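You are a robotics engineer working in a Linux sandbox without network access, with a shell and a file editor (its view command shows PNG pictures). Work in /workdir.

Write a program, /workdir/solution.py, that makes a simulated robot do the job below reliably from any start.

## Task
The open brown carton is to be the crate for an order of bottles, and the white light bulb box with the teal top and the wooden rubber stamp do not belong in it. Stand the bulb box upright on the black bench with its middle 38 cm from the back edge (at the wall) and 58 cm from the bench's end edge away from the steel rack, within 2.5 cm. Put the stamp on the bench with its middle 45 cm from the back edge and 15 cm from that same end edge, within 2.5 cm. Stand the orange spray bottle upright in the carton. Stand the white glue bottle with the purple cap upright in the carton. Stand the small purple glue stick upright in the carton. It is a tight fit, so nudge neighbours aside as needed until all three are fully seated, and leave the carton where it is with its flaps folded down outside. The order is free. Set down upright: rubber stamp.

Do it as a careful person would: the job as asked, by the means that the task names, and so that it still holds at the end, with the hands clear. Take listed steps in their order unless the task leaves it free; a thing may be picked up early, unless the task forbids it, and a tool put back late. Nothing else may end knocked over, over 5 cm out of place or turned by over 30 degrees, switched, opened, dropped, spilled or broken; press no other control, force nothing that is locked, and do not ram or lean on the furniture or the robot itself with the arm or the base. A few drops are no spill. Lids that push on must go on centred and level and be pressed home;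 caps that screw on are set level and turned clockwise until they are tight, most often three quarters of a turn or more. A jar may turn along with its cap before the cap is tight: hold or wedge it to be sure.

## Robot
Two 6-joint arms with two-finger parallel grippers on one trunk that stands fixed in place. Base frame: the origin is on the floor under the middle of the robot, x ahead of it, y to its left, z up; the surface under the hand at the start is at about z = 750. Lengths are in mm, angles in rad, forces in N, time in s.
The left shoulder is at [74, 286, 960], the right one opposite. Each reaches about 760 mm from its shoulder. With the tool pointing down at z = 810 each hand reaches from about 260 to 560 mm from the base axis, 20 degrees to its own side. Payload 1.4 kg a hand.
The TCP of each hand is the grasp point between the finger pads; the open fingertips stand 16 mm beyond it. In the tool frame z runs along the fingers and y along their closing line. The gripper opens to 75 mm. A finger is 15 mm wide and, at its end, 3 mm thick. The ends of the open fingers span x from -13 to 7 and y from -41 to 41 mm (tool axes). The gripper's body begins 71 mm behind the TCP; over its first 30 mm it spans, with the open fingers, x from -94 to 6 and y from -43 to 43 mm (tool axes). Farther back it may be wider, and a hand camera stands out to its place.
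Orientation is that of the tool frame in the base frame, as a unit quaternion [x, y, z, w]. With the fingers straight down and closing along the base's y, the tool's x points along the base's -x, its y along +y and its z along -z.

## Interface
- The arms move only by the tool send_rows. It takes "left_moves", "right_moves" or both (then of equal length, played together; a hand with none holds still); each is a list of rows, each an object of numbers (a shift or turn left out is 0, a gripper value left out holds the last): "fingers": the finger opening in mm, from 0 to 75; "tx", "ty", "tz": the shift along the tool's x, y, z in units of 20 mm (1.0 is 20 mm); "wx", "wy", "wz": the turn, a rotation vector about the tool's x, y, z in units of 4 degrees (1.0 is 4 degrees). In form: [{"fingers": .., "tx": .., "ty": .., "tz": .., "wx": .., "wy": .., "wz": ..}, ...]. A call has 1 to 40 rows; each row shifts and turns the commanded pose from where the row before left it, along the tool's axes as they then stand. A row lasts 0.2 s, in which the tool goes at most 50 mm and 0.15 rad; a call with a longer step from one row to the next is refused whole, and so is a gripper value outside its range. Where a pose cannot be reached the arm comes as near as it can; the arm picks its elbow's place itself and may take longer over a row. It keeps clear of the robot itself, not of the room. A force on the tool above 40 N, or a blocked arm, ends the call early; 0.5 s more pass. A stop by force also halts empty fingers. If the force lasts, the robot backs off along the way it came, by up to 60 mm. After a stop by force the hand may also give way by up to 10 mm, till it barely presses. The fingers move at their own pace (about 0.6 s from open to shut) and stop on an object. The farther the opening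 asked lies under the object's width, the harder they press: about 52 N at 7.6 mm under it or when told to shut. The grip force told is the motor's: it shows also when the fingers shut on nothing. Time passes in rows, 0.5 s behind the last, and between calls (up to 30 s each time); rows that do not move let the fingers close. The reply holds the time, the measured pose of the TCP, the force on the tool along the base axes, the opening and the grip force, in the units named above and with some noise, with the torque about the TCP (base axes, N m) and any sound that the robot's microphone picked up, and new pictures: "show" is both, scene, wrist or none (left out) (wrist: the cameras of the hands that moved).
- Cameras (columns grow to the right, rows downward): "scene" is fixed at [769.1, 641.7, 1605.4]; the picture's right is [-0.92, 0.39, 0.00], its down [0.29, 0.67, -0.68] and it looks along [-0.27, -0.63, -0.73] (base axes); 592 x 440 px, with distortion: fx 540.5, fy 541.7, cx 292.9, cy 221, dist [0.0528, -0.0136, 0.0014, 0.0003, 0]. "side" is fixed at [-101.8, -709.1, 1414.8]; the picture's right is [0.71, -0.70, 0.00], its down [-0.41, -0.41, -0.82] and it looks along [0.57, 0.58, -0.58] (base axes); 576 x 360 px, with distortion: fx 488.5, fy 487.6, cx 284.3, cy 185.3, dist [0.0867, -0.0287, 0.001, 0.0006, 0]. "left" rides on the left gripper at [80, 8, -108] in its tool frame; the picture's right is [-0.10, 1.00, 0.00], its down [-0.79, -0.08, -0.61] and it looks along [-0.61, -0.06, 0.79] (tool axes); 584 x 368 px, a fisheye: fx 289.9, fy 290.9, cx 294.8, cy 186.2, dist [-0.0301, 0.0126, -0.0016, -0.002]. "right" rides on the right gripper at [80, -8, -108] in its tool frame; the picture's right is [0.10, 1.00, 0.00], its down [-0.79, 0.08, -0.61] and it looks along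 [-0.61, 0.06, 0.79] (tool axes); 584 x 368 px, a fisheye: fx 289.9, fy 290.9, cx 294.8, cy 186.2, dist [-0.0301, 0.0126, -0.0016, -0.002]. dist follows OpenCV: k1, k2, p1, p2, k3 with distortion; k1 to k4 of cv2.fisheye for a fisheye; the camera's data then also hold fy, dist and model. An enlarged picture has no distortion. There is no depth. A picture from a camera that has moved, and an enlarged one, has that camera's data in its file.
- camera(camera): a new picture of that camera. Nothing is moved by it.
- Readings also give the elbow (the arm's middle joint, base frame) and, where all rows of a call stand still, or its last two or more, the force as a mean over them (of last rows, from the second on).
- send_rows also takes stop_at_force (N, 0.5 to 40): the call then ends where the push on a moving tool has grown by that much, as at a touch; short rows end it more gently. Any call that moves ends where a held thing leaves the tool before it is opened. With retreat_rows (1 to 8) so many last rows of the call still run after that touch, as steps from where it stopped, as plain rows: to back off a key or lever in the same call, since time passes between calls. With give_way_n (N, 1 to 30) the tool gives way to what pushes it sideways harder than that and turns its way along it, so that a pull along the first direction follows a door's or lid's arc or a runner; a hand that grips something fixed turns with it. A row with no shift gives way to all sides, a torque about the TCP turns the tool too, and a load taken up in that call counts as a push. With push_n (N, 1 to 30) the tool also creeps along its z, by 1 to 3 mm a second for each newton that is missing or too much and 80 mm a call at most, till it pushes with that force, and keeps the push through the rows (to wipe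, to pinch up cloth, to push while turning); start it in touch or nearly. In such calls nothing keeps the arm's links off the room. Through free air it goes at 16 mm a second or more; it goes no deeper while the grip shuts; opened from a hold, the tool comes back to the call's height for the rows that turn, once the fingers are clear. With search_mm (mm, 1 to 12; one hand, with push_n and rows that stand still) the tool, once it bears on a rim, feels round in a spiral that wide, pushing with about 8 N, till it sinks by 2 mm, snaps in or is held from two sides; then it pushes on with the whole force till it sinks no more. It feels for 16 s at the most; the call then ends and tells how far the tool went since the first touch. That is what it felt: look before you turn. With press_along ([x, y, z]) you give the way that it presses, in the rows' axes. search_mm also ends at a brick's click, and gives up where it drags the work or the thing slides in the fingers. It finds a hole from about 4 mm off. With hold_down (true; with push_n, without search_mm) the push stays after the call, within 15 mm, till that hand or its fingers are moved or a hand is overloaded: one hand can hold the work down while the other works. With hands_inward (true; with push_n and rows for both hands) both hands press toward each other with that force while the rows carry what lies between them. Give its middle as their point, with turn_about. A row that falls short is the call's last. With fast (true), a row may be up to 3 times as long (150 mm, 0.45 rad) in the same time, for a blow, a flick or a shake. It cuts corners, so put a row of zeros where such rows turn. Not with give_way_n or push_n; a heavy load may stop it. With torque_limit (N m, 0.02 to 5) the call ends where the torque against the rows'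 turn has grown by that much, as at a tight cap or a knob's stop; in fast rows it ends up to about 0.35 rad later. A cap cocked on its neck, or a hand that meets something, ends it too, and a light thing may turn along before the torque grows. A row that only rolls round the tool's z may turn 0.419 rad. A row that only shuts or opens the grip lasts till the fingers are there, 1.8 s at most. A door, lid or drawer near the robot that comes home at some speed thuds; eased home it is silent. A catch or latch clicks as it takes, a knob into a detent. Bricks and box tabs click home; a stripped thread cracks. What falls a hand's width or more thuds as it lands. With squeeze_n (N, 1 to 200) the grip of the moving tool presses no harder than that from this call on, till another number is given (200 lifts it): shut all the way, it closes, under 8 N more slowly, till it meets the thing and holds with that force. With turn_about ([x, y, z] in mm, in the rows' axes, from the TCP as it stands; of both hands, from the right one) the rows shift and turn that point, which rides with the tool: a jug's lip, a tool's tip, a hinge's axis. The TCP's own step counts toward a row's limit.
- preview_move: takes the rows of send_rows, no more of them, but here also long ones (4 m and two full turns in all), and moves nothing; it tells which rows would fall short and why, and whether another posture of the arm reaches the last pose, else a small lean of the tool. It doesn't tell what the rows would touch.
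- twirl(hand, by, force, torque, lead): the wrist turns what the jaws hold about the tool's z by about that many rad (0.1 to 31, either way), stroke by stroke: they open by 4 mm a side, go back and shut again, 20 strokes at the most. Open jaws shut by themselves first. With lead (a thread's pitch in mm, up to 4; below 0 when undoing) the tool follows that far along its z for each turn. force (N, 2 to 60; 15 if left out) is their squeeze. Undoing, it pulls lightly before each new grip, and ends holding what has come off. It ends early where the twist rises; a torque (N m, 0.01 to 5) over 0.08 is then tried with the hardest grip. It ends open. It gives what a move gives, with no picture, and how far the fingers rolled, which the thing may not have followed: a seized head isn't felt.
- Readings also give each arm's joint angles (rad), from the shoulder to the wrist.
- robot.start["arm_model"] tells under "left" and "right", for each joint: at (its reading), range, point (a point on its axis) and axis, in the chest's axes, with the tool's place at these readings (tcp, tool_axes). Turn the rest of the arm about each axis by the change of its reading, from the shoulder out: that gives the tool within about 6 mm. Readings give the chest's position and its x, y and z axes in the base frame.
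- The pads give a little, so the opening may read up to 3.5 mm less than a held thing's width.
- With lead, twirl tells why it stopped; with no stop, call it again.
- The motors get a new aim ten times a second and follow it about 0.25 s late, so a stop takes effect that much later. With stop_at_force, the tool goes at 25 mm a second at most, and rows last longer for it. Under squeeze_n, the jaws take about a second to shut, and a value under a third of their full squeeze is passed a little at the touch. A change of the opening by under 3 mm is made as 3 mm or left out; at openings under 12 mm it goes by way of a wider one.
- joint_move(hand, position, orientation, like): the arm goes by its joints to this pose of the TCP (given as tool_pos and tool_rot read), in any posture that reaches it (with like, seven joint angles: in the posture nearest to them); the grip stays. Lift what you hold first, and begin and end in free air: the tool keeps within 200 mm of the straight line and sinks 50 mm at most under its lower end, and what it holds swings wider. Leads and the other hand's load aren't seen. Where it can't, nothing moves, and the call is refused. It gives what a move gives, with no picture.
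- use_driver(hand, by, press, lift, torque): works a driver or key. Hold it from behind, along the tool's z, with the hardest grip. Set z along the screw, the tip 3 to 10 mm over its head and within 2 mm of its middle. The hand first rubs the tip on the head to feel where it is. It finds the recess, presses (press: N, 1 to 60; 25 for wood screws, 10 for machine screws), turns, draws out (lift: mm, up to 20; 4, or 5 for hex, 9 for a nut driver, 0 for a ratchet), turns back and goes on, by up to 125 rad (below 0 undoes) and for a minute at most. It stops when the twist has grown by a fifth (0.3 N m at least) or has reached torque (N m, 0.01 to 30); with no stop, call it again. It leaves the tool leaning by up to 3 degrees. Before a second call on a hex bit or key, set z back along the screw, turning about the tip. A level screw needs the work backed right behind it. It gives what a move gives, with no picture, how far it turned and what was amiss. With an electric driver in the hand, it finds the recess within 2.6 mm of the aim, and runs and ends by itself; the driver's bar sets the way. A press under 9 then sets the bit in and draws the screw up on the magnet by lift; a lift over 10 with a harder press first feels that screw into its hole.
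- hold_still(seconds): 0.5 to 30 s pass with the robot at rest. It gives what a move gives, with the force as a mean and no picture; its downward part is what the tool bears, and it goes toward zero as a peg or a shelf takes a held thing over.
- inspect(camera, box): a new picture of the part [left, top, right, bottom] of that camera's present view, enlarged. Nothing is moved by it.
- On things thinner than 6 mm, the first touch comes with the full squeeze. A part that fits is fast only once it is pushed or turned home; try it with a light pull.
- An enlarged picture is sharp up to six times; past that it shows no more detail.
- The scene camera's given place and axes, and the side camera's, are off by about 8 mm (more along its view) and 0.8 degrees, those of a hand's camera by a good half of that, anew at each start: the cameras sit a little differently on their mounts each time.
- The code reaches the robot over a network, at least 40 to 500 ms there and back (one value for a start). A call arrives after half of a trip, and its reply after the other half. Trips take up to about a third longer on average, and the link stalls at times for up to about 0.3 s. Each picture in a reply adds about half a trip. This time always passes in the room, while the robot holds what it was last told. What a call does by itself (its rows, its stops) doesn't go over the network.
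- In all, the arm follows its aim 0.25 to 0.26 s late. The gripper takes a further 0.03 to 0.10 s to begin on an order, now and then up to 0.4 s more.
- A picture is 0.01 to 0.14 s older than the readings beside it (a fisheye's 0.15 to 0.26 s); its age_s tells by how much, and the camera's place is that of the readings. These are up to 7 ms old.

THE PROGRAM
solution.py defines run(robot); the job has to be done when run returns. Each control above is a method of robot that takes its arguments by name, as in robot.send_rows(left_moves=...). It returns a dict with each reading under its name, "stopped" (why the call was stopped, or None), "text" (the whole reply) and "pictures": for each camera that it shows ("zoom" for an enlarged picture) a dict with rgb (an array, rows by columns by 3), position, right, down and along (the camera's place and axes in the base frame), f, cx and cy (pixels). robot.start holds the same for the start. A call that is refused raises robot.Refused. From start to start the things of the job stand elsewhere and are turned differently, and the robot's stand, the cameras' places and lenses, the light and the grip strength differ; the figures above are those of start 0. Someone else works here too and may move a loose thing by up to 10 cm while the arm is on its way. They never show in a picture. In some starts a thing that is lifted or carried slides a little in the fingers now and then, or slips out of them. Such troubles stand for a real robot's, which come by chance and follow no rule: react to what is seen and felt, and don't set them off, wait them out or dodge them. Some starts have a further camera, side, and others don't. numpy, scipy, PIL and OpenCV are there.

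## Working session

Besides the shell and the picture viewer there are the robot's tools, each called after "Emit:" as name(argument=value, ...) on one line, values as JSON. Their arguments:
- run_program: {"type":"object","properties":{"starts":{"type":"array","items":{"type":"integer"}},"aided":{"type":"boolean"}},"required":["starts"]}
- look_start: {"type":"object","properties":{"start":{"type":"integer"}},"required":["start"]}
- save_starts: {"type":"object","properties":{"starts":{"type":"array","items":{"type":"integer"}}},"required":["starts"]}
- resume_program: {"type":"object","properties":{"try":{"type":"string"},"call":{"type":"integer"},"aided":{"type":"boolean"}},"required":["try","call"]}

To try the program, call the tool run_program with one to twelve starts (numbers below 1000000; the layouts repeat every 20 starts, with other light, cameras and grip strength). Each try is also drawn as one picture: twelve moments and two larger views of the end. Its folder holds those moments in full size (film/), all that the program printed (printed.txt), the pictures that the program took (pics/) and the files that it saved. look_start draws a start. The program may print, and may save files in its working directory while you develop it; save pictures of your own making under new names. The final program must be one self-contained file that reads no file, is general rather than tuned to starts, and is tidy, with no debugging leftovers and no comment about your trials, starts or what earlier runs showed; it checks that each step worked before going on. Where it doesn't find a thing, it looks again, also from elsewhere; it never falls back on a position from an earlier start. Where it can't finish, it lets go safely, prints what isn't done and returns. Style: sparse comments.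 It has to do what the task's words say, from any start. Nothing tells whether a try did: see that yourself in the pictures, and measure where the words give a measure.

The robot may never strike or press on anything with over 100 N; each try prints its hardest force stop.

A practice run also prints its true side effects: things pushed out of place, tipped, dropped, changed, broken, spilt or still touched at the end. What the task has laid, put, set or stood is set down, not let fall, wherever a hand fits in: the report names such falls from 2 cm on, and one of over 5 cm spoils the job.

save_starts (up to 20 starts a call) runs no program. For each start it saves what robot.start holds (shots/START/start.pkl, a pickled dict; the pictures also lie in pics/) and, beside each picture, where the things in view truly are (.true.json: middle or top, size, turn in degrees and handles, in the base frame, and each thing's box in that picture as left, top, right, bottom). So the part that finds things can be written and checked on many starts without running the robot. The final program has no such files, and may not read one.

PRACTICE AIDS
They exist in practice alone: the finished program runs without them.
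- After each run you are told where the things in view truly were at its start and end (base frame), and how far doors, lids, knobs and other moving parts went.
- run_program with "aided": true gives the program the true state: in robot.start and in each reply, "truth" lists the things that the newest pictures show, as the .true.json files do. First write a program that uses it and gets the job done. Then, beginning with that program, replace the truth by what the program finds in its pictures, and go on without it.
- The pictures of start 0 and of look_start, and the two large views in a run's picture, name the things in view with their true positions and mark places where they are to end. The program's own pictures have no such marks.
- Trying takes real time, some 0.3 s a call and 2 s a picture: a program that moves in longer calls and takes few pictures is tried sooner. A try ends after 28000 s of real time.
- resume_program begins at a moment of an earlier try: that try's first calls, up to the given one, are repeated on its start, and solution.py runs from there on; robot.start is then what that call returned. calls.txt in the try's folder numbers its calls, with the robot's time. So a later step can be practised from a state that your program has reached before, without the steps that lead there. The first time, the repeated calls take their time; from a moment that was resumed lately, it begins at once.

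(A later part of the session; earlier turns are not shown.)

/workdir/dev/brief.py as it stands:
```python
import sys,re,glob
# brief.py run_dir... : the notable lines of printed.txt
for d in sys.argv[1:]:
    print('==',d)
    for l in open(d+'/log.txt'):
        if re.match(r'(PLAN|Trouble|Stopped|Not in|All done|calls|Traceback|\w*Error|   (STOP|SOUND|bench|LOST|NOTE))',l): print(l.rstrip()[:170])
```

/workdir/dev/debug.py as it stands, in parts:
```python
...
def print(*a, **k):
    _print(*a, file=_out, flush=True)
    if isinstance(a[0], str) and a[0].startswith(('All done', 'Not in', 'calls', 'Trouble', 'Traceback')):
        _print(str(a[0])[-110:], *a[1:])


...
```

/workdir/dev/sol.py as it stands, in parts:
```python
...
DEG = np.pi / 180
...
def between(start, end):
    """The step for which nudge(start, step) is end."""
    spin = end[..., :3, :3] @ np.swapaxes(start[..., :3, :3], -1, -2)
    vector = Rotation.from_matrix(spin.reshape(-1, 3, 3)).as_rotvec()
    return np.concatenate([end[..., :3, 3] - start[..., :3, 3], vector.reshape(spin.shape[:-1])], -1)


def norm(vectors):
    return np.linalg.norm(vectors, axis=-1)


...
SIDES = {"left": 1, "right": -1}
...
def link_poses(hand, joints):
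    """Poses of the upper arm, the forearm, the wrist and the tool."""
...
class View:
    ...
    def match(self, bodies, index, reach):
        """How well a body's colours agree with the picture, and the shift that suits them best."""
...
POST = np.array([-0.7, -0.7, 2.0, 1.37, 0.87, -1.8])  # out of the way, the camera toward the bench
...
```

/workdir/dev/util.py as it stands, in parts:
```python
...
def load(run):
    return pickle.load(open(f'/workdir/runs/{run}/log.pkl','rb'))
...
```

```bash
cd /workdir && export OMP_NUM_THREADS=1 OPENBLAS_NUM_THREADS=1 && for r in 62 63 79; do grep -B4 -A3 "STOP None" runs/012_start$r/log.txt | grep "#\|glide\|shut" | cut -c1-30 | tr '\n' ';'; echo; done; cat > dev/t1.py <<'E'
from util import *
for r in (62,63,79):
    M=pickle.load(open(f'/workdir/runs/012_start{r}/moves.pkl','rb')); last={}
    for m in M:
        h=m['hand']
        if h in last and abs(last[h]['joints']-m['start']).max()>0.08:
            print(r,h,last[h]['call'],m['call'],'before',last[h]['joints'],'after',m['start'],link_poses(h,m['start'])[-1][:3,3].round())
        last[h]=m
E
python3 dev/t1.py; grep -rn "out of reach" runs/00[1-6]*/printed.txt | head -3 | cut -c1-400
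```

```text
   #59 call 289 t=535 carton@[;
   #45 call 224 t=504 carton@[;
   #61 call 298 t=568 carton@[;   #62 call 305 t=585 carton@[;
runs/002_start1/printed.txt:102:right hand out of reach, approached as far as the arm can: row 2 (row 2: joint 4 at its end (1 is at the shoulder); short by 4.0 mm and 0.0 rad)
runs/004_start13/printed.txt:1:STOP None ["right hand out of reach, approached as far as the arm can: row 5 (row 5: the arm would meet the robot's body; short by 3.0 mm and 0.0 rad)"]
```

```bash
cd /workdir && export OMP_NUM_THREADS=1 OPENBLAS_NUM_THREADS=1 && cat > dev/t1.py <<'E'
from util import *
for r,c in ((62,289),(63,224),(79,300)):
    M=pickle.load(open(f'/workdir/runs/012_start{r}/moves.pkl','rb'))
    for m in M:
        if c-4<m['call']<c+9: print(r,m['hand'],m['call'],'from',m['start'],'aim',m['aim'],'cmd',m['command'],link_poses(m['hand'],m['joints'])[-1][:3,3].round())
E
python3 dev/t1.py; grep -B6 -A6 "STOP None" runs/012_start79/log.txt | grep -v "   look" | sed 's/carton@.*off \[[^]]*\] *//' | cut -c1-120
```

```text
62 left 287 from [0.86 0.54 1.52 0.51 1.63 0.14] aim [0.87 0.5  1.38 0.7  1.63 0.14] cmd [0.86 0.47 1.37 0.67 1.64 0.13] [382. -70. 946.]
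62 left 290 from [0.86 0.51 1.38 0.7  1.63 0.13] aim [1.11 0.58 1.26 0.73 2.05 0.09] cmd [1.1  0.57 1.25 0.71 2.08 0.08] [ 348. -113.  963.]
62 left 291 from [1.1  0.57 1.26 0.74 2.04 0.1 ] aim [1.3  0.8  1.22 0.75 2.48 0.19] cmd [1.3  0.8  1.21 0.75 2.53 0.18] [ 311. -130.  905.]
62 left 295 from [1.3  0.8  1.22 0.76 2.44 0.2 ] aim [1.35 0.54 1.54 0.52 2.55 0.21] cmd [1.35 0.51 1.54 0.48 2.62 0.2 ] [ 299. -111.  966.]
63 right 222 from [ 0.51 -0.07  2.23  0.6   1.4  -0.53] aim [ 0.5  -0.12  2.07  0.81  1.39 -0.53] cmd [ 0.49 -0.15  2.06  0.79  1.38 -0.54] [ 314. -153.  949.]
63 right 225 from [ 0.5  -0.13  2.08  0.8   1.39 -0.54] aim [ 0.02  0.46  1.62  1.24  0.84 -0.93] cmd [ 0.02  0.46  1.61  1.27  0.8  -0.92] [ 373. -208.  917.]
63 right 226 from [ 0.03  0.46  1.62  1.24  0.84 -0.92] aim [-0.04  0.6   1.59  1.36  0.76 -1.15] cmd [-0.05  0.6   1.58  1.4   0.71 -1.15] [ 366. -219.  893.]
63 right 231 from [-0.04  0.6   1.59  1.34  0.76 -1.15] aim [ 0.34  0.27  1.16  1.25  1.47 -0.17] cmd [ 0.33  0.24  1.14  1.22  1.47 -0.18] [ 430. -153. 1087.]
63 right 232 from [ 0.37  0.24  1.16  1.22  1.51 -0.18] aim [0.71 0.45 1.01 1.27 1.77 0.39] cmd [0.69 0.46 0.99 1.27 1.76 0.39] [ 398.  -33. 1048.]
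79 right 300 from [ 0.5   1.09  0.74  0.56  0.68 -0.76] aim [ 0.33  0.92  0.83  0.84  0.58 -1.01] cmd [ 0.33  0.91  0.83  0.86  0.59 -1.01] [553. -14. 936.]
79 right 302 from [ 0.32  0.89  0.95  0.77  0.58 -1.02] aim [-0.7  -0.7   2.    1.37  0.87 -1.8 ] cmd [-0.69 -0.7   2.01  1.41  0.88 -1.8 ] [ 241. -364. 1058.]
79 left 307 from [-0.7  -0.71  2.01  1.38  0.86 -1.8 ] aim [-0.1  -0.03  1.83  0.53  1.58 -0.04] cmd [-0.09 -0.01  1.81  0.52  1.58 -0.03] [ 470.  341. 1027.]
   held 0.84
   #60 call 293 t=564 | glue [ 0.2 -0.3 -0.6] y0 l0.2/0
   held 0.8
   #61 call 298 t=568 | glue [ 1.  -0.9 -0.4] y-0 l1.1/1
   down [0.8 5.9 0.3] -0.2 1.1
   STOP None chest axes: [[1.0, 0.0, 0.0], [0.0, 1.0, 0.0], [0.0, 0.0, 1.0]] 32.9
Trouble: a pose was out of reach.
   #62 call 305 t=585 | box [ 0.7 -0.  -0.2] y0 l0.2/0 | stamp [-1.1  0.3 -0.7] y-2 l0.1/0 | stick [ 0.3  0.8 -0.7] y0 l
   NOTE belief moved spray 41
PLAN spray left  0.4 2.3 tilt 45 [  0.   0. 209.] [495.  37. 753.] 0
```

```bash
cd /workdir && sed -n 294,303p runs/012_start79/calls.txt; cat > solution.py <<'E'
def run(robot):
    print(robot.start['text'][:600])
    for rows in ([{'fingers': 33.0}, {'fingers': 38.0}, {'fingers': 45.0}, {}, {}], [{'fingers': 45.0}, {}], [{'tz': -0.3}, {'tz': -0.3}, {}]):
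        r = robot.send_rows(right_moves=rows)
        print([l for l in r['text'].splitlines() if 'reach' in l or 'joint angles' in l and 'right' in l or 'right_grip_w' in l])
E
```

```text
294 566.9 s send_rows
295 568.2 s send_rows
296 568.3 s inspect
297 568.4 s camera
298 568.5 s camera
299 570.7 s send_rows
300 575.3 s send_rows
301 583.7 s send_rows
302 585.0 s send_rows
303 585.1 s camera
```

Emit:
resume_program(try="012_start79", call=298)

```text
start 79: the program ran to its end; ended at 573 s after 3 calls; force stops 0; side effects: none; picture: runs/013_start79/film.png
truly, at the start (base frame, mm): light bulb box middle [502.0, 22.0, 808.0], turned -90.0 degrees; black bench top top [810.0, 40.0, 750.0], turned -90.0 degrees; rubber stamp middle [551.0, 71.0, 792.0], turned -90.0 degrees; small spray bottle middle [517.0, 360.0, 862.0], turned -161.0 degrees; glue bottle middle [424.0, -238.0, 837.0], turned -98.0 degrees; glue stick middle [643.0, -154.0, 798.0], turned -168.0 degrees; order carton front flap middle [464.0, -16.0, 843.0], turned to 255.0 degrees (shut 0.0, open 125.0); order carton left flap middle [489.0, 91.0, 846.0], turned to 255.0 degrees (shut 0.0, open 125.0); order carton right flap middle [571.0, 9.0, 846.0], turned to 255.0 degrees (shut 0.0, open 125.0); order carton middle [530.0, 50.0, 810.0], turned -45.0 degrees; order carton back flap middle [596.0, 116.0, 843.0], turned to 255.0 degrees (shut 0.0, open 125.0); small spray bottle trigger middle [546.0, 370.0, 930.0], turned to -0.0 degrees (shut 0.0, open 20.0)
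truly, at the end (base frame, mm): light bulb box middle [710.0, -126.0, 805.0], turned -166.0 degrees; black bench top top [810.0, 40.0, 750.0], turned -90.0 degrees; rubber stamp middle [642.0, 302.0, 789.0], turned -29.0 degrees; small spray bottle middle [517.0, 360.0, 862.0], turned -161.0 degrees; glue bottle middle [556.0, 94.0, 841.0], turned -180.0 degrees; glue stick middle [554.0, 37.0, 802.0], turned 75.0 degrees; order carton back flap middle [596.0, 116.0, 843.0], turned to 255.0 degrees (shut 0.0, open 125.0); order carton right flap middle [571.0, 9.0, 846.0], turned to 255.0 degrees (shut 0.0, open 125.0); order carton left flap middle [489.0, 91.0, 846.0], turned to 255.0 degrees (shut 0.0, open 125.0); order carton middle [530.0, 50.0, 810.0], turned -45.0 degrees; order carton front flap middle [464.0, -16.0, 843.0], turned to 255.0 degrees (shut 0.0, open 125.0); small spray bottle trigger middle [546.0, 370.0, 930.0], turned to -0.0 degrees (shut 0.0, open 20.0); tape dispenser hub spring middle [902.0, 164.0, 770.0], slid to 1.1 (shut 0.0, open 3.0); new tape roll middle [914.0, 14.0, 767.0], turned -83.0 degrees; spent tape roll middle [902.0, 199.0, 769.0], turned -23.0 degrees; tape dispenser middle [947.0, 200.0, 775.0], turned -90.0 degrees
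truly, parts that move: order carton front flap turns from 0 (shut) to 125 (open) degrees: 255 at the start, 255 to 255 on the way, 255 at the end; order carton left flap turns from 0 (shut) to 125 (open) degrees: 255 at the start, 255 to 255 on the way, 255 at the end; order carton right flap turns from 0 (shut) to 125 (open) degrees: 255 at the start, 255 to 255 on the way, 255 at the end; order carton back flap turns from 0 (shut) to 125 (open) degrees: 255 at the start, 255 to 255 on the way, 255 at the end; small spray bottle trigger turns from 0 (shut) to 20 (open) degrees: -0 at the start, -0 to -0 on the way, -0 at the end; tape dispenser hub spring slides from 0 (shut) to 3 (open) mm: 1.1 at the start, 1.1 to 1.1 on the way, 1.1 at the end; tape dispenser guard turns from 10 (shut) to 80 (open) degrees: 0 at the start, 0 to 0 on the way, 0 at the end; tape dispenser roller turns from 0 (shut) to 360 (open) degrees: -0 at the start, -0 to -0 on the way, -0 at the end
taken
['right_grip_width: 32.9', 'right_joint angles: [0.496, 1.094, 0.0, 0.737, 0.56, 0.679, -0.764]', "right hand out of reach, approached as far as the arm can: row 1 (row 1: the arm can't take that pose from this posture; short by 0.0 mm and 0.052 rad)"]
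['right_grip_width: 44.8', 'right_joint angles: [0.496, 1.094, 0.0, 0.737, 0.56, 0.679, -0.764]']
['right_grip_width: 44.8', 'right_joint angles: [0.473, 1.049, 0.0, 0.873, 0.494, 0.667, -0.789]']
```

```bash
cd /workdir && export OMP_NUM_THREADS=1 OPENBLAS_NUM_THREADS=1 && cat > dev/t1.py <<'E'
from util import *
np.set_printoptions(precision=3)
M=pickle.load(open(f'/workdir/runs/012_start79/moves.pkl','rb'))
for m in M:
    if 280<m['call']<301: print(m['call'],'aim',m['aim'],'cmd-j',((m['command']-m['joints'])/DEG).round(1),'aim-j',((m['aim']-m['joints'])/DEG).round(1),m['weight'])
A=[]
for f in sorted(glob.glob('/workdir/runs/012_*/moves.pkl')):
    M=pickle.load(open(f,'rb'))
    E=np.array([(m['aim']-m['joints'])/DEG for m in M if m['learn']]); W=np.array([m['weight'] for m in M if m['learn']]); D=np.array([m['distance'] for m in M if m['learn']])
    F=np.array([m['friction']/DEG for m in M])
    print(f[18:25],'rms long',np.sqrt((E[(D>60)&(W<1)]**2).mean(0)).round(2),'short',np.sqrt((E[(D<=60)&(W<1)]**2).mean(0)).round(2),'fric',np.median(F,0).round(2))
E
python3 dev/t1.py
```

```text
282 aim [ 0.48   0.728  0.967  0.495  0.676 -0.716] cmd-j [ 0.4 -0.2 -1.5 -1.4 -0.5 -0.7] aim-j [ 0.1  0.3 -0.7  0.6 -0.2  0.2] 2.8
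286 aim [ 0.492  0.943  0.732  0.651  0.698 -0.739] cmd-j [ 0.3 -0.3 -0.8 -1.4 -0.9 -0.6] aim-j [-0.1  0.1  0.5 -0.4 -0.3 -0.1] 2.8
290 aim [ 0.499  1.084  0.676  0.641  0.705 -0.763] cmd-j [ 0.3 -0.8 -0.  -1.8 -0.9 -0.4] aim-j [-0.  -0.5  0.2  0.   0.1  0.2] 2.8
294 aim [ 0.495  1.092  0.736  0.577  0.696 -0.764] cmd-j [-0.  -0.9  0.3 -0.6 -0.7 -0.6] aim-j [ 0.1 -0.2  0.3  1.2  1.1 -0.4] 2.8
300 aim [ 0.328  0.921  0.828  0.84   0.583 -1.005] cmd-j [ 0.6  0.8 -6.8  5.2  0.4  0.4] aim-j [ 0.7  1.5 -6.9  4.   0.1  0.9] 0.0
start60 rms long [0.31 0.45 0.41 0.52 0.28 0.44] short [0.06 0.17 0.45 0.37 0.11 0.15] fric [0.16 0.59 0.44 0.28 0.3  0.27]
start61 rms long [0.28 0.46 0.5  0.47 0.39 0.38] short [0.14 0.32 0.39 0.28 0.23 0.28] fric [0.21 0.63 0.4  0.33 0.37 0.28]
start62 rms long [1.47 0.73 1.36 1.17 1.28 1.27] short [0.72 0.33 1.01 0.91 0.67 0.66] fric [0.18 0.84 0.48 0.49 0.38 0.26]
start63 rms long [0.34 0.52 0.41 0.42 0.38 0.36] short [0.12 0.3  0.39 0.26 0.18 0.16] fric [0.23 0.56 0.37 0.23 0.34 0.23]
start65 rms long [0.3  0.41 0.47 0.39 0.31 0.39] short [0.1  0.23 0.37 0.27 0.17 0.13] fric [0.17 0.61 0.36 0.25 0.36 0.25]
start67 rms long [0.38 0.42 0.45 0.57 0.32 0.47] short [0.15 0.27 0.32 0.24 0.27 0.2 ] fric [0.19 0.49 0.48 0.19 0.34 0.34]
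start69 rms long [0.35 0.38 0.53 0.62 0.3  0.41] short [0.12 0.28 0.4  0.36 0.2  0.23] fric [0.18 0.68 0.42 0.26 0.28 0.25]
start72 rms long [0.58 0.55 0.58 0.55 0.48 0.58] short [0.1  0.2  1.26 0.39 0.26 0.19] fric [0.14 0.62 0.43 0.35 0.38 0.26]
start76 rms long [0.24 0.48 0.44 0.55 0.38 0.33] short [0.1  0.19 0.32 0.29 0.18 0.24] fric [0.25 0.5  0.42 0.28 0.32 0.31]
start79 rms long [0.58 0.49 1.12 0.7  0.38 0.74] short [1.42 0.25 1.52 0.42 0.79 1.67] fric [0.2  0.64 0.41 0.35 0.33 0.26]
```

```bash
cd /workdir && cat > solution.py <<'E'
import numpy as np
def show(tag, r):
    print(tag, r.get('right_joint angles'), r.get('right_tool_pos'), [l[-150:] for l in r['text'].splitlines() if 'reach' in l or 'short' in l])
def run(robot):
    for rows in ([{}], [{'fingers': 33.0}], [{'tz': -0.05}], [{'tz': 0.05}], [{'wx': 0.3}], [{'wx': -0.3}], [{'wy': 0.3}], [{'wy': -0.3}], [{'wz': 0.3}], [{'wz': -0.3}]):
        print(rows, robot.preview_move(right_moves=rows)['text'][:170])
    r = robot.send_rows(right_moves=[{}, {}]); show('still', r)
    r = robot.send_rows(right_moves=[{'fingers': 45.0}, {}, {}]); show('open', r)
    r = robot.send_rows(right_moves=[{'fingers': 45.0}, {}, {}]); show('open', r)
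    r = robot.send_rows(right_moves=[{'tz': -0.01}, {}, {}]); show('tiny', r)
    r = robot.send_rows(right_moves=[{'tz': -0.01}, {}, {}]); show('tiny', r)
    j = robot.joint_move(hand='right', position=r['right_tool_pos'], orientation=r['right_tool_rot'], like=r['right_joint angles']); show('jm', j); print(j['t'] - r['t'])
E
```

```text
(no output)
```

Emit:
resume_program(try="012_start79", call=298)

```text
start 79: the program ran to its end; ended at 576 s after 16 calls; force stops 0; side effects: none; picture: runs/014_start79/film.png
truly, at the start (base frame, mm): light bulb box middle [502.0, 22.0, 808.0], turned -90.0 degrees; black bench top top [810.0, 40.0, 750.0], turned -90.0 degrees; rubber stamp middle [551.0, 71.0, 792.0], turned -90.0 degrees; small spray bottle middle [517.0, 360.0, 862.0], turned -161.0 degrees; glue bottle middle [424.0, -238.0, 837.0], turned -98.0 degrees; glue stick middle [643.0, -154.0, 798.0], turned -168.0 degrees; order carton front flap middle [464.0, -16.0, 843.0], turned to 255.0 degrees (shut 0.0, open 125.0); order carton left flap middle [489.0, 91.0, 846.0], turned to 255.0 degrees (shut 0.0, open 125.0); order carton right flap middle [571.0, 9.0, 846.0], turned to 255.0 degrees (shut 0.0, open 125.0); order carton middle [530.0, 50.0, 810.0], turned -45.0 degrees; order carton back flap middle [596.0, 116.0, 843.0], turned to 255.0 degrees (shut 0.0, open 125.0); small spray bottle trigger middle [546.0, 370.0, 930.0], turned to -0.0 degrees (shut 0.0, open 20.0)
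truly, at the end (base frame, mm): light bulb box middle [710.0, -126.0, 805.0], turned -166.0 degrees; black bench top top [810.0, 40.0, 750.0], turned -90.0 degrees; rubber stamp middle [642.0, 302.0, 789.0], turned -29.0 degrees; small spray bottle middle [517.0, 360.0, 862.0], turned -161.0 degrees; glue bottle middle [556.0, 94.0, 841.0], turned -180.0 degrees; glue stick middle [554.0, 37.0, 802.0], turned 75.0 degrees; order carton back flap middle [596.0, 116.0, 843.0], turned to 255.0 degrees (shut 0.0, open 125.0); order carton left flap middle [489.0, 91.0, 846.0], turned to 255.0 degrees (shut 0.0, open 125.0); order carton right flap middle [571.0, 9.0, 846.0], turned to 255.0 degrees (shut 0.0, open 125.0); order carton middle [530.0, 50.0, 810.0], turned -45.0 degrees; order carton front flap middle [464.0, -16.0, 843.0], turned to 255.0 degrees (shut 0.0, open 125.0); small spray bottle trigger middle [546.0, 370.0, 930.0], turned to -0.0 degrees (shut 0.0, open 20.0); tape dispenser hub spring middle [902.0, 164.0, 770.0], slid to 1.1 (shut 0.0, open 3.0); new tape roll middle [914.0, 14.0, 767.0], turned -83.0 degrees; spent tape roll middle [902.0, 199.0, 769.0], turned -23.0 degrees; tape dispenser middle [947.0, 200.0, 775.0], turned -90.0 degrees
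truly, parts that move: order carton front flap turns from 0 (shut) to 125 (open) degrees: 255 at the start, 255 to 255 on the way, 255 at the end; order carton left flap turns from 0 (shut) to 125 (open) degrees: 255 at the start, 255 to 255 on the way, 255 at the end; order carton right flap turns from 0 (shut) to 125 (open) degrees: 255 at the start, 255 to 255 on the way, 255 at the end; order carton back flap turns from 0 (shut) to 125 (open) degrees: 255 at the start, 255 to 255 on the way, 255 at the end; small spray bottle trigger turns from 0 (shut) to 20 (open) degrees: -0 at the start, -0 to -0 on the way, -0 at the end; tape dispenser hub spring slides from 0 (shut) to 3 (open) mm: 1.1 at the start, 1.1 to 1.1 on the way, 1.1 at the end
[{}] every row is in reach
[{'fingers': 33.0}] every row is in reach
[{'tz': -0.05}] every row is in reach
[{'tz': 0.05}] every row is in reach
[{'wx': 0.3}] every row is in reach
[{'wx': -0.3}] every row is in reach
[{'wy': 0.3}] every row is in reach
[{'wy': -0.3}] every row is in reach
[{'wz': 0.3}] every row is in reach
[{'wz': -0.3}] every row is in reach
still [0.494, 1.096, 0.0, 0.735, 0.564, 0.679, -0.766] [554.4, 91.8, 906.2] []
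open [0.496, 1.094, 0.0, 0.737, 0.56, 0.679, -0.764] [554.0, 92.7, 906.8] ["ight hand out of reach, approached as far as the arm can: row 1 (row 1: the arm can't take that pose from this posture; short by 0.0 mm and 0.052 rad)"]
open [0.496, 1.094, 0.0, 0.737, 0.56, 0.679, -0.764] [554.0, 92.7, 906.8] []
tiny [0.49, 1.075, 0.0, 0.834, 0.476, 0.674, -0.773] [553.5, 89.3, 892.2] []
tiny [0.49, 1.075, 0.0, 0.834, 0.476, 0.674, -0.773] [553.5, 89.2, 892.2] []
jm [0.492, 1.075, 0.0, 0.836, 0.473, 0.674, -0.773] [553.2, 89.8, 892.0] []
0.8000000000000682
```

```bash
cd /workdir && export OMP_NUM_THREADS=1 OPENBLAS_NUM_THREADS=1 && cat > dev/t1.py <<'E'
from util import *
np.set_printoptions(precision=3)
M=pickle.load(open(f'/workdir/runs/012_start79/moves.pkl','rb'))
m=[m for m in M if m['call']==294][0]
T=lambda j: link_poses('right',np.array(j))[-1]
print('bias',m['bias']/DEG,'fr',m['friction']*m['drag']/DEG)
c0=m['aim']+m['bias']+m['friction']*m['drag']
meas=[0.494, 1.096, 0.735, 0.564, 0.679, -0.766]; after=[0.49, 1.075, 0.834, 0.476, 0.674, -0.773]
for n,j in (('cmd loaded',m['command']),('cmd unloaded (pre-learn)',c0),('meas',meas),('after',after)):
    print(n,np.array(j),T(j)[:3,3].round(1),between(T(meas),T(j))[3:])
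# offset between my command and the resting joints, for the first long move after each release
for f in sorted(glob.glob('/workdir/runs/012_start6[059]/moves.pkl')):
    M=pickle.load(open(f,'rb'))
    for h in SIDES:
        out=[]
        for m in M:
            if m['hand']==h and abs(m['aim']-POST).max()<1e-6: out.append(between(link_poses(h,m['joints'])[-1],link_poses(h,m['command'])[-1])*[1,1,1,57,57,57])
        print(f[18:25],h,' '.join(str(o[:3].round().astype(int)) for o in out))
E
python3 dev/t1.py
```

```text
bias [ 0.042 -0.022  0.346  0.5   -0.092 -0.049] fr [-0.166  0.568  0.366 -0.327 -0.352 -0.018]
cmd loaded [ 0.493  1.08   0.736  0.547  0.665 -0.767] [556.2  93.8 918. ] [ 0.024 -0.025  0.009]
cmd unloaded (pre-learn) [ 0.493  1.102  0.749  0.58   0.688 -0.766] [551.   87.7 894.8] [-0.023  0.028 -0.007]
meas [ 0.494  1.096  0.735  0.564  0.679 -0.766] [554.5  91.5 905.7] [0. 0. 0.]
after [ 0.49   1.075  0.834  0.476  0.674 -0.773] [553.9  89.  892.5] [ 0.008 -0.013  0.003]
start60 left [ 1 -1 -1] [ 0  0 -1] [-1  1  2] [-1  0  3] [-1  0  0]
start60 right [-1  2 -2] [0 1 0] [ 0  1 -1] [-1  1  0] [-1  2  1] [0 2 1] [-2  3  1] [1 3 2] [0 2 2]
start65 left [-1 -1 -1] [-1  1 -1] [-2 -1 -2]
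start65 right [-1  2 -2] [-2  2 -2] [0 2 0] [-1  2  0] [-1  2  2] [-1  2 -1] [-2  5 -2] [-1  3 -2] [-2  3  1] [-3  3 -2] [-3  3 -1] [-2  2 -1]
start69 left [ 0 -2 -1] [-1 -1 -1] [-2 -1 -1] [-2 -2 -2] [-1 -1 -1] [-1 -2 -2]
start69 right [ 0  0 -1] [-1  3 -1] [ 1  2 -1] [ 0  3 -1] [-1  2 -2] [2 1 3] [0 1 1] [ 1  1 -1] [ 1  2 -1] [1 2 3] [ 0  2 -1]
```

```bash
cd /workdir && python3 dev/brief.py runs/012_start69 | grep -v "bench\|cameras\|Traceback" | cut -c1-110; grep "guess box" runs/012_start67/log.txt | awk '$NF>0.12' | sort | uniq -c | sort -k1nr | head -8; python3 - <<'E'
import re,glob
import numpy as np
for pat in ('runs/011_*','runs/012_*'):
  A=[];D=[]
  for f in sorted(glob.glob(pat+'/log.txt')):
    if '62' in f or '012_start79' in f: continue
    plan=''
    for l in open(f):
        if l.startswith('PLAN'): plan=l.strip()[5:60]
        m=re.match(r'   glide miss \[(.*?)\] bias \[(.*?)\]',l)
        if m:
            v=np.array(m.group(1).split(),float); A.append(np.linalg.norm(v))
            if np.linalg.norm(v)>5.5 and '012' in f: print(f[5:16],v,m.group(2),plan)
        m=re.match(r'   down \[(.*?)\]',l)
        if m:
            v=np.array(m.group(1).split(),float); D.append(np.linalg.norm(v[:2]))
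  print(len(A),np.percentile(A,[50,90,99,100]).round(1),np.percentile(D,[50,90,99,100]).round(1))
E
```

```text
== runs/012_start69
   NOTE drills {'tip': [np.str_('glue'), np.str_('stick')], 'move': [np.str_('spray'), np.str_('stamp')]}
PLAN box right parks 4.6 9.6 tilt 15 [  0.   0. 103.] [ 574. -316.  750.] 0
PLAN stamp left  18.2 1.0 tilt 30 [ 2.  1. 65.] [654. 214. 750.] 0
PLAN box right  1.0 11.0 tilt 50 [ 0.  0. 88.] [ 724. -216.  750.] 0
PLAN stick right parks 2.0 6.0 tilt 64 [ 0.  0. 76.] [ 484. -436.  750.] 0
   NOTE tipping stick [ 681. -405.  783.]
Trouble: drill: dropped.
PLAN stick right parks 12.2 16.7 tilt 90 [ 6. 10. 20.] [ 459. -538.  762.] 90
PLAN stick right  3.6 4.0 tilt 56 [ 0.  8. 90.] [554. -62. 753.] 0
   NOTE no leeway 5.4 150.0
PLAN glue right  0.5 1.6 tilt 48 [  1.   2. 143.] [570.   1. 753.] 0
   NOTE tipping glue [ 438. -297.  792.]
Trouble: drill: dropped.
PLAN glue right parks 2.2 12.5 tilt 110 [  0.   5. 139.] [ 380. -181.  771.] 90
PLAN glue right  1.5 2.7 tilt 70 [  0.   5. 143.] [500. -71. 753.] 0
   NOTE belief moved spray 34
PLAN spray left  0.5 4.8 tilt 50 [  0.   0. 209.] [573.  -2. 753.] 0
Trouble: the spray bottle has moved.
PLAN spray left  0.5 4.8 tilt 50 [  0.   0. 209.] [573.  -2. 753.] 0
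All done.
      1    guess box [ 145. -226.  780.] -45 90 share 0.62 score 0.14
      1    guess box [ 148. -225.  780.] -45 90 share 0.57 score 0.14
      1    guess box [ 148. -275.  780.] -90 90 share 0.58 score 0.15
      1    guess box [ 151. -222.  780.] -45 90 share 0.59 score 0.16
      1    guess box [ 151. -245.  780.] -67 90 share 0.59 score 0.14
      1    guess box [ 153. -234.  780.] -67 90 share 0.51 score 0.15
      1    guess box [ 153. -261.  780.] -67 90 share 0.54 score 0.16
      1    guess box [415. 790. 780.] 90 90 share 0.75 score 0.22
267 [ 2.1  3.5  8.  16.4] [1.5 2.8 3.9 4.4]
012_start72 [0.8 2.3 7.7]  0.27  0.52 -2.    1.71 -0.08  0.38 spray right  1.1 2.1 tilt 45 [  0.   0. 209.] [410.  -6
221 [1.7 2.9 4.  8.1] [ 1.7  3.   9.1 14. ]
```

```bash
cd /workdir && python3 - <<'E'
import re,glob
import numpy as np
for f in sorted(glob.glob('runs/012_*/log.txt')):
    if '62' in f : continue
    plan=''; L=open(f).read().splitlines()
    for i,l in enumerate(L):
        if l.startswith('PLAN'): plan=l.strip()[5:90]
        m=re.match(r'   down \[(.*?)\]',l)
        if m:
            v=np.array(m.group(1).split(),float)
            if np.linalg.norm(v[:2])>4.2: print(f[5:16],i,l.strip(),plan)
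E
awk '/PLAN stick right  3.6/{f=1} /PLAN glue/{if(f)exit} f' runs/012_start69/log.txt | grep -v "guess\|held or\|   look" | sed "s/carton@.*off \[[^]]*\] *//; s/ bias.*//; s/| box.*//" | cut -c1-110;  tail -32 runs/012_start69/log.txt | grep -v "guess\|held or\|   look" | sed "s/'//g; s/ bias.*//; s/ off \[[^]]*\]//" | cut -c1-130
```

```text
012_start63 259 down [-10.4  -9.3 -13.3] -14.4 2.3 glue right  0.3 1.8 tilt 24 [  1.   1. 144.] [405. -34. 753.] 0
012_start79 289 down [0.8 5.9 0.3] -0.2 1.1 glue right  1.5 2.1 tilt 60 [  0.   4. 144.] [546. 100. 753.] 0
PLAN stick right  3.6 4.0 tilt 56 [ 0.  8. 90.] [554. -62. 753.] 0
   #45 call 217 t=459 | stick [ 3.4  1.1 -0.5] y0 l89.7/90
   glide miss [-2.5 -0.5  1. ]
   #46 call 221 t=462 | stick [ 3.2 -0.3 -0.2] y0 l89.8/90
   glide miss [ 2.  -1.1  0.6]
   #47 call 224 t=465 | stick [ 3.5 -0.8 -0.2] y0 l89.8/90
   shut 23.9
   held 0.89
   #48 call 229 t=472 | stick [4.1 1.7 0.8] y0 l89.5/90
   held 0.95
   #49 call 234 t=483 | stick [0.1 0.6 0.6] y0 l11.2/11
   NOTE no leeway 5.4 150.0
   held 0.94
   #50 call 237 t=483 | stick [0.2 0.4 0.5] y0 l11.2/11
   held 0.91
   #51 call 242 t=495 | stick [ 1.4 -0.5 -0.6] y0 l0.2/1
   glide miss [ 0.6 -1.8  0.4]
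   held 0.92
   #52 call 246 t=497 | stick [0.1 0.7 0.5] y0 l0.3/0
   glide miss [-2.5 -0.4 -1.1]
   held 0.93
   #53 call 250 t=502 | stick [0.4 0.9 0.4] y0 l0.6/1
   glide miss [ 0.7 -0.8 -0.6]
   held 0.75
   #54 call 254 t=506 | stick [-0.2  0.8  0.4] y0 l0.5/0
   held 0.74
   #55 call 259 t=510 | stick [-0.3 -0.3 -0.4] y0 l0.6/1
   down [ 2.5 -1.1  0.2] -0.0 0.7
   #56 call 264 t=518 | stick [ 0.  -0.5 -0.7] y0 l0.0/0
   #57 call 268 t=527 
   held 0.91
   #94 call 423 t=796 carton@[530. -50.] 45.0 | spray [-1.3 -0.4 -1.2] y0 l0.3/1
   down [ 1.7 -2.6 -0.1] -0.5 0.4
   #95 call 428 t=803 carton@[530. -50.] 45.0 | spray [-0.1  0.8 -1. ] y0 l0.2/0
   #96 call 433 t=814 carton@[530. -50.] 45.0 | box [2.  1.8 0. ] y-0 l0.2/0 | stamp [-3.   1.2 -1. ] y-0 l0.1/0 | stick [ 0.  -0.
   #97 call 436 t=823 carton@[530. -50.] 45.0 | box [2.2 2.3 0.1] y-0 l0.2/0 | stamp [-2.9  1.1 -1. ] y-0 l0.1/0 | stick [ 0.5  0.
   #98 call 440 t=840 carton@[530. -50.] 45.0 | box [2.  2.3 0. ] y-0 l0.2/0 | stamp [-3.   1.3 -1. ] y0 l0.1/0 | stick [ 0.5 -0. 
All done.
```

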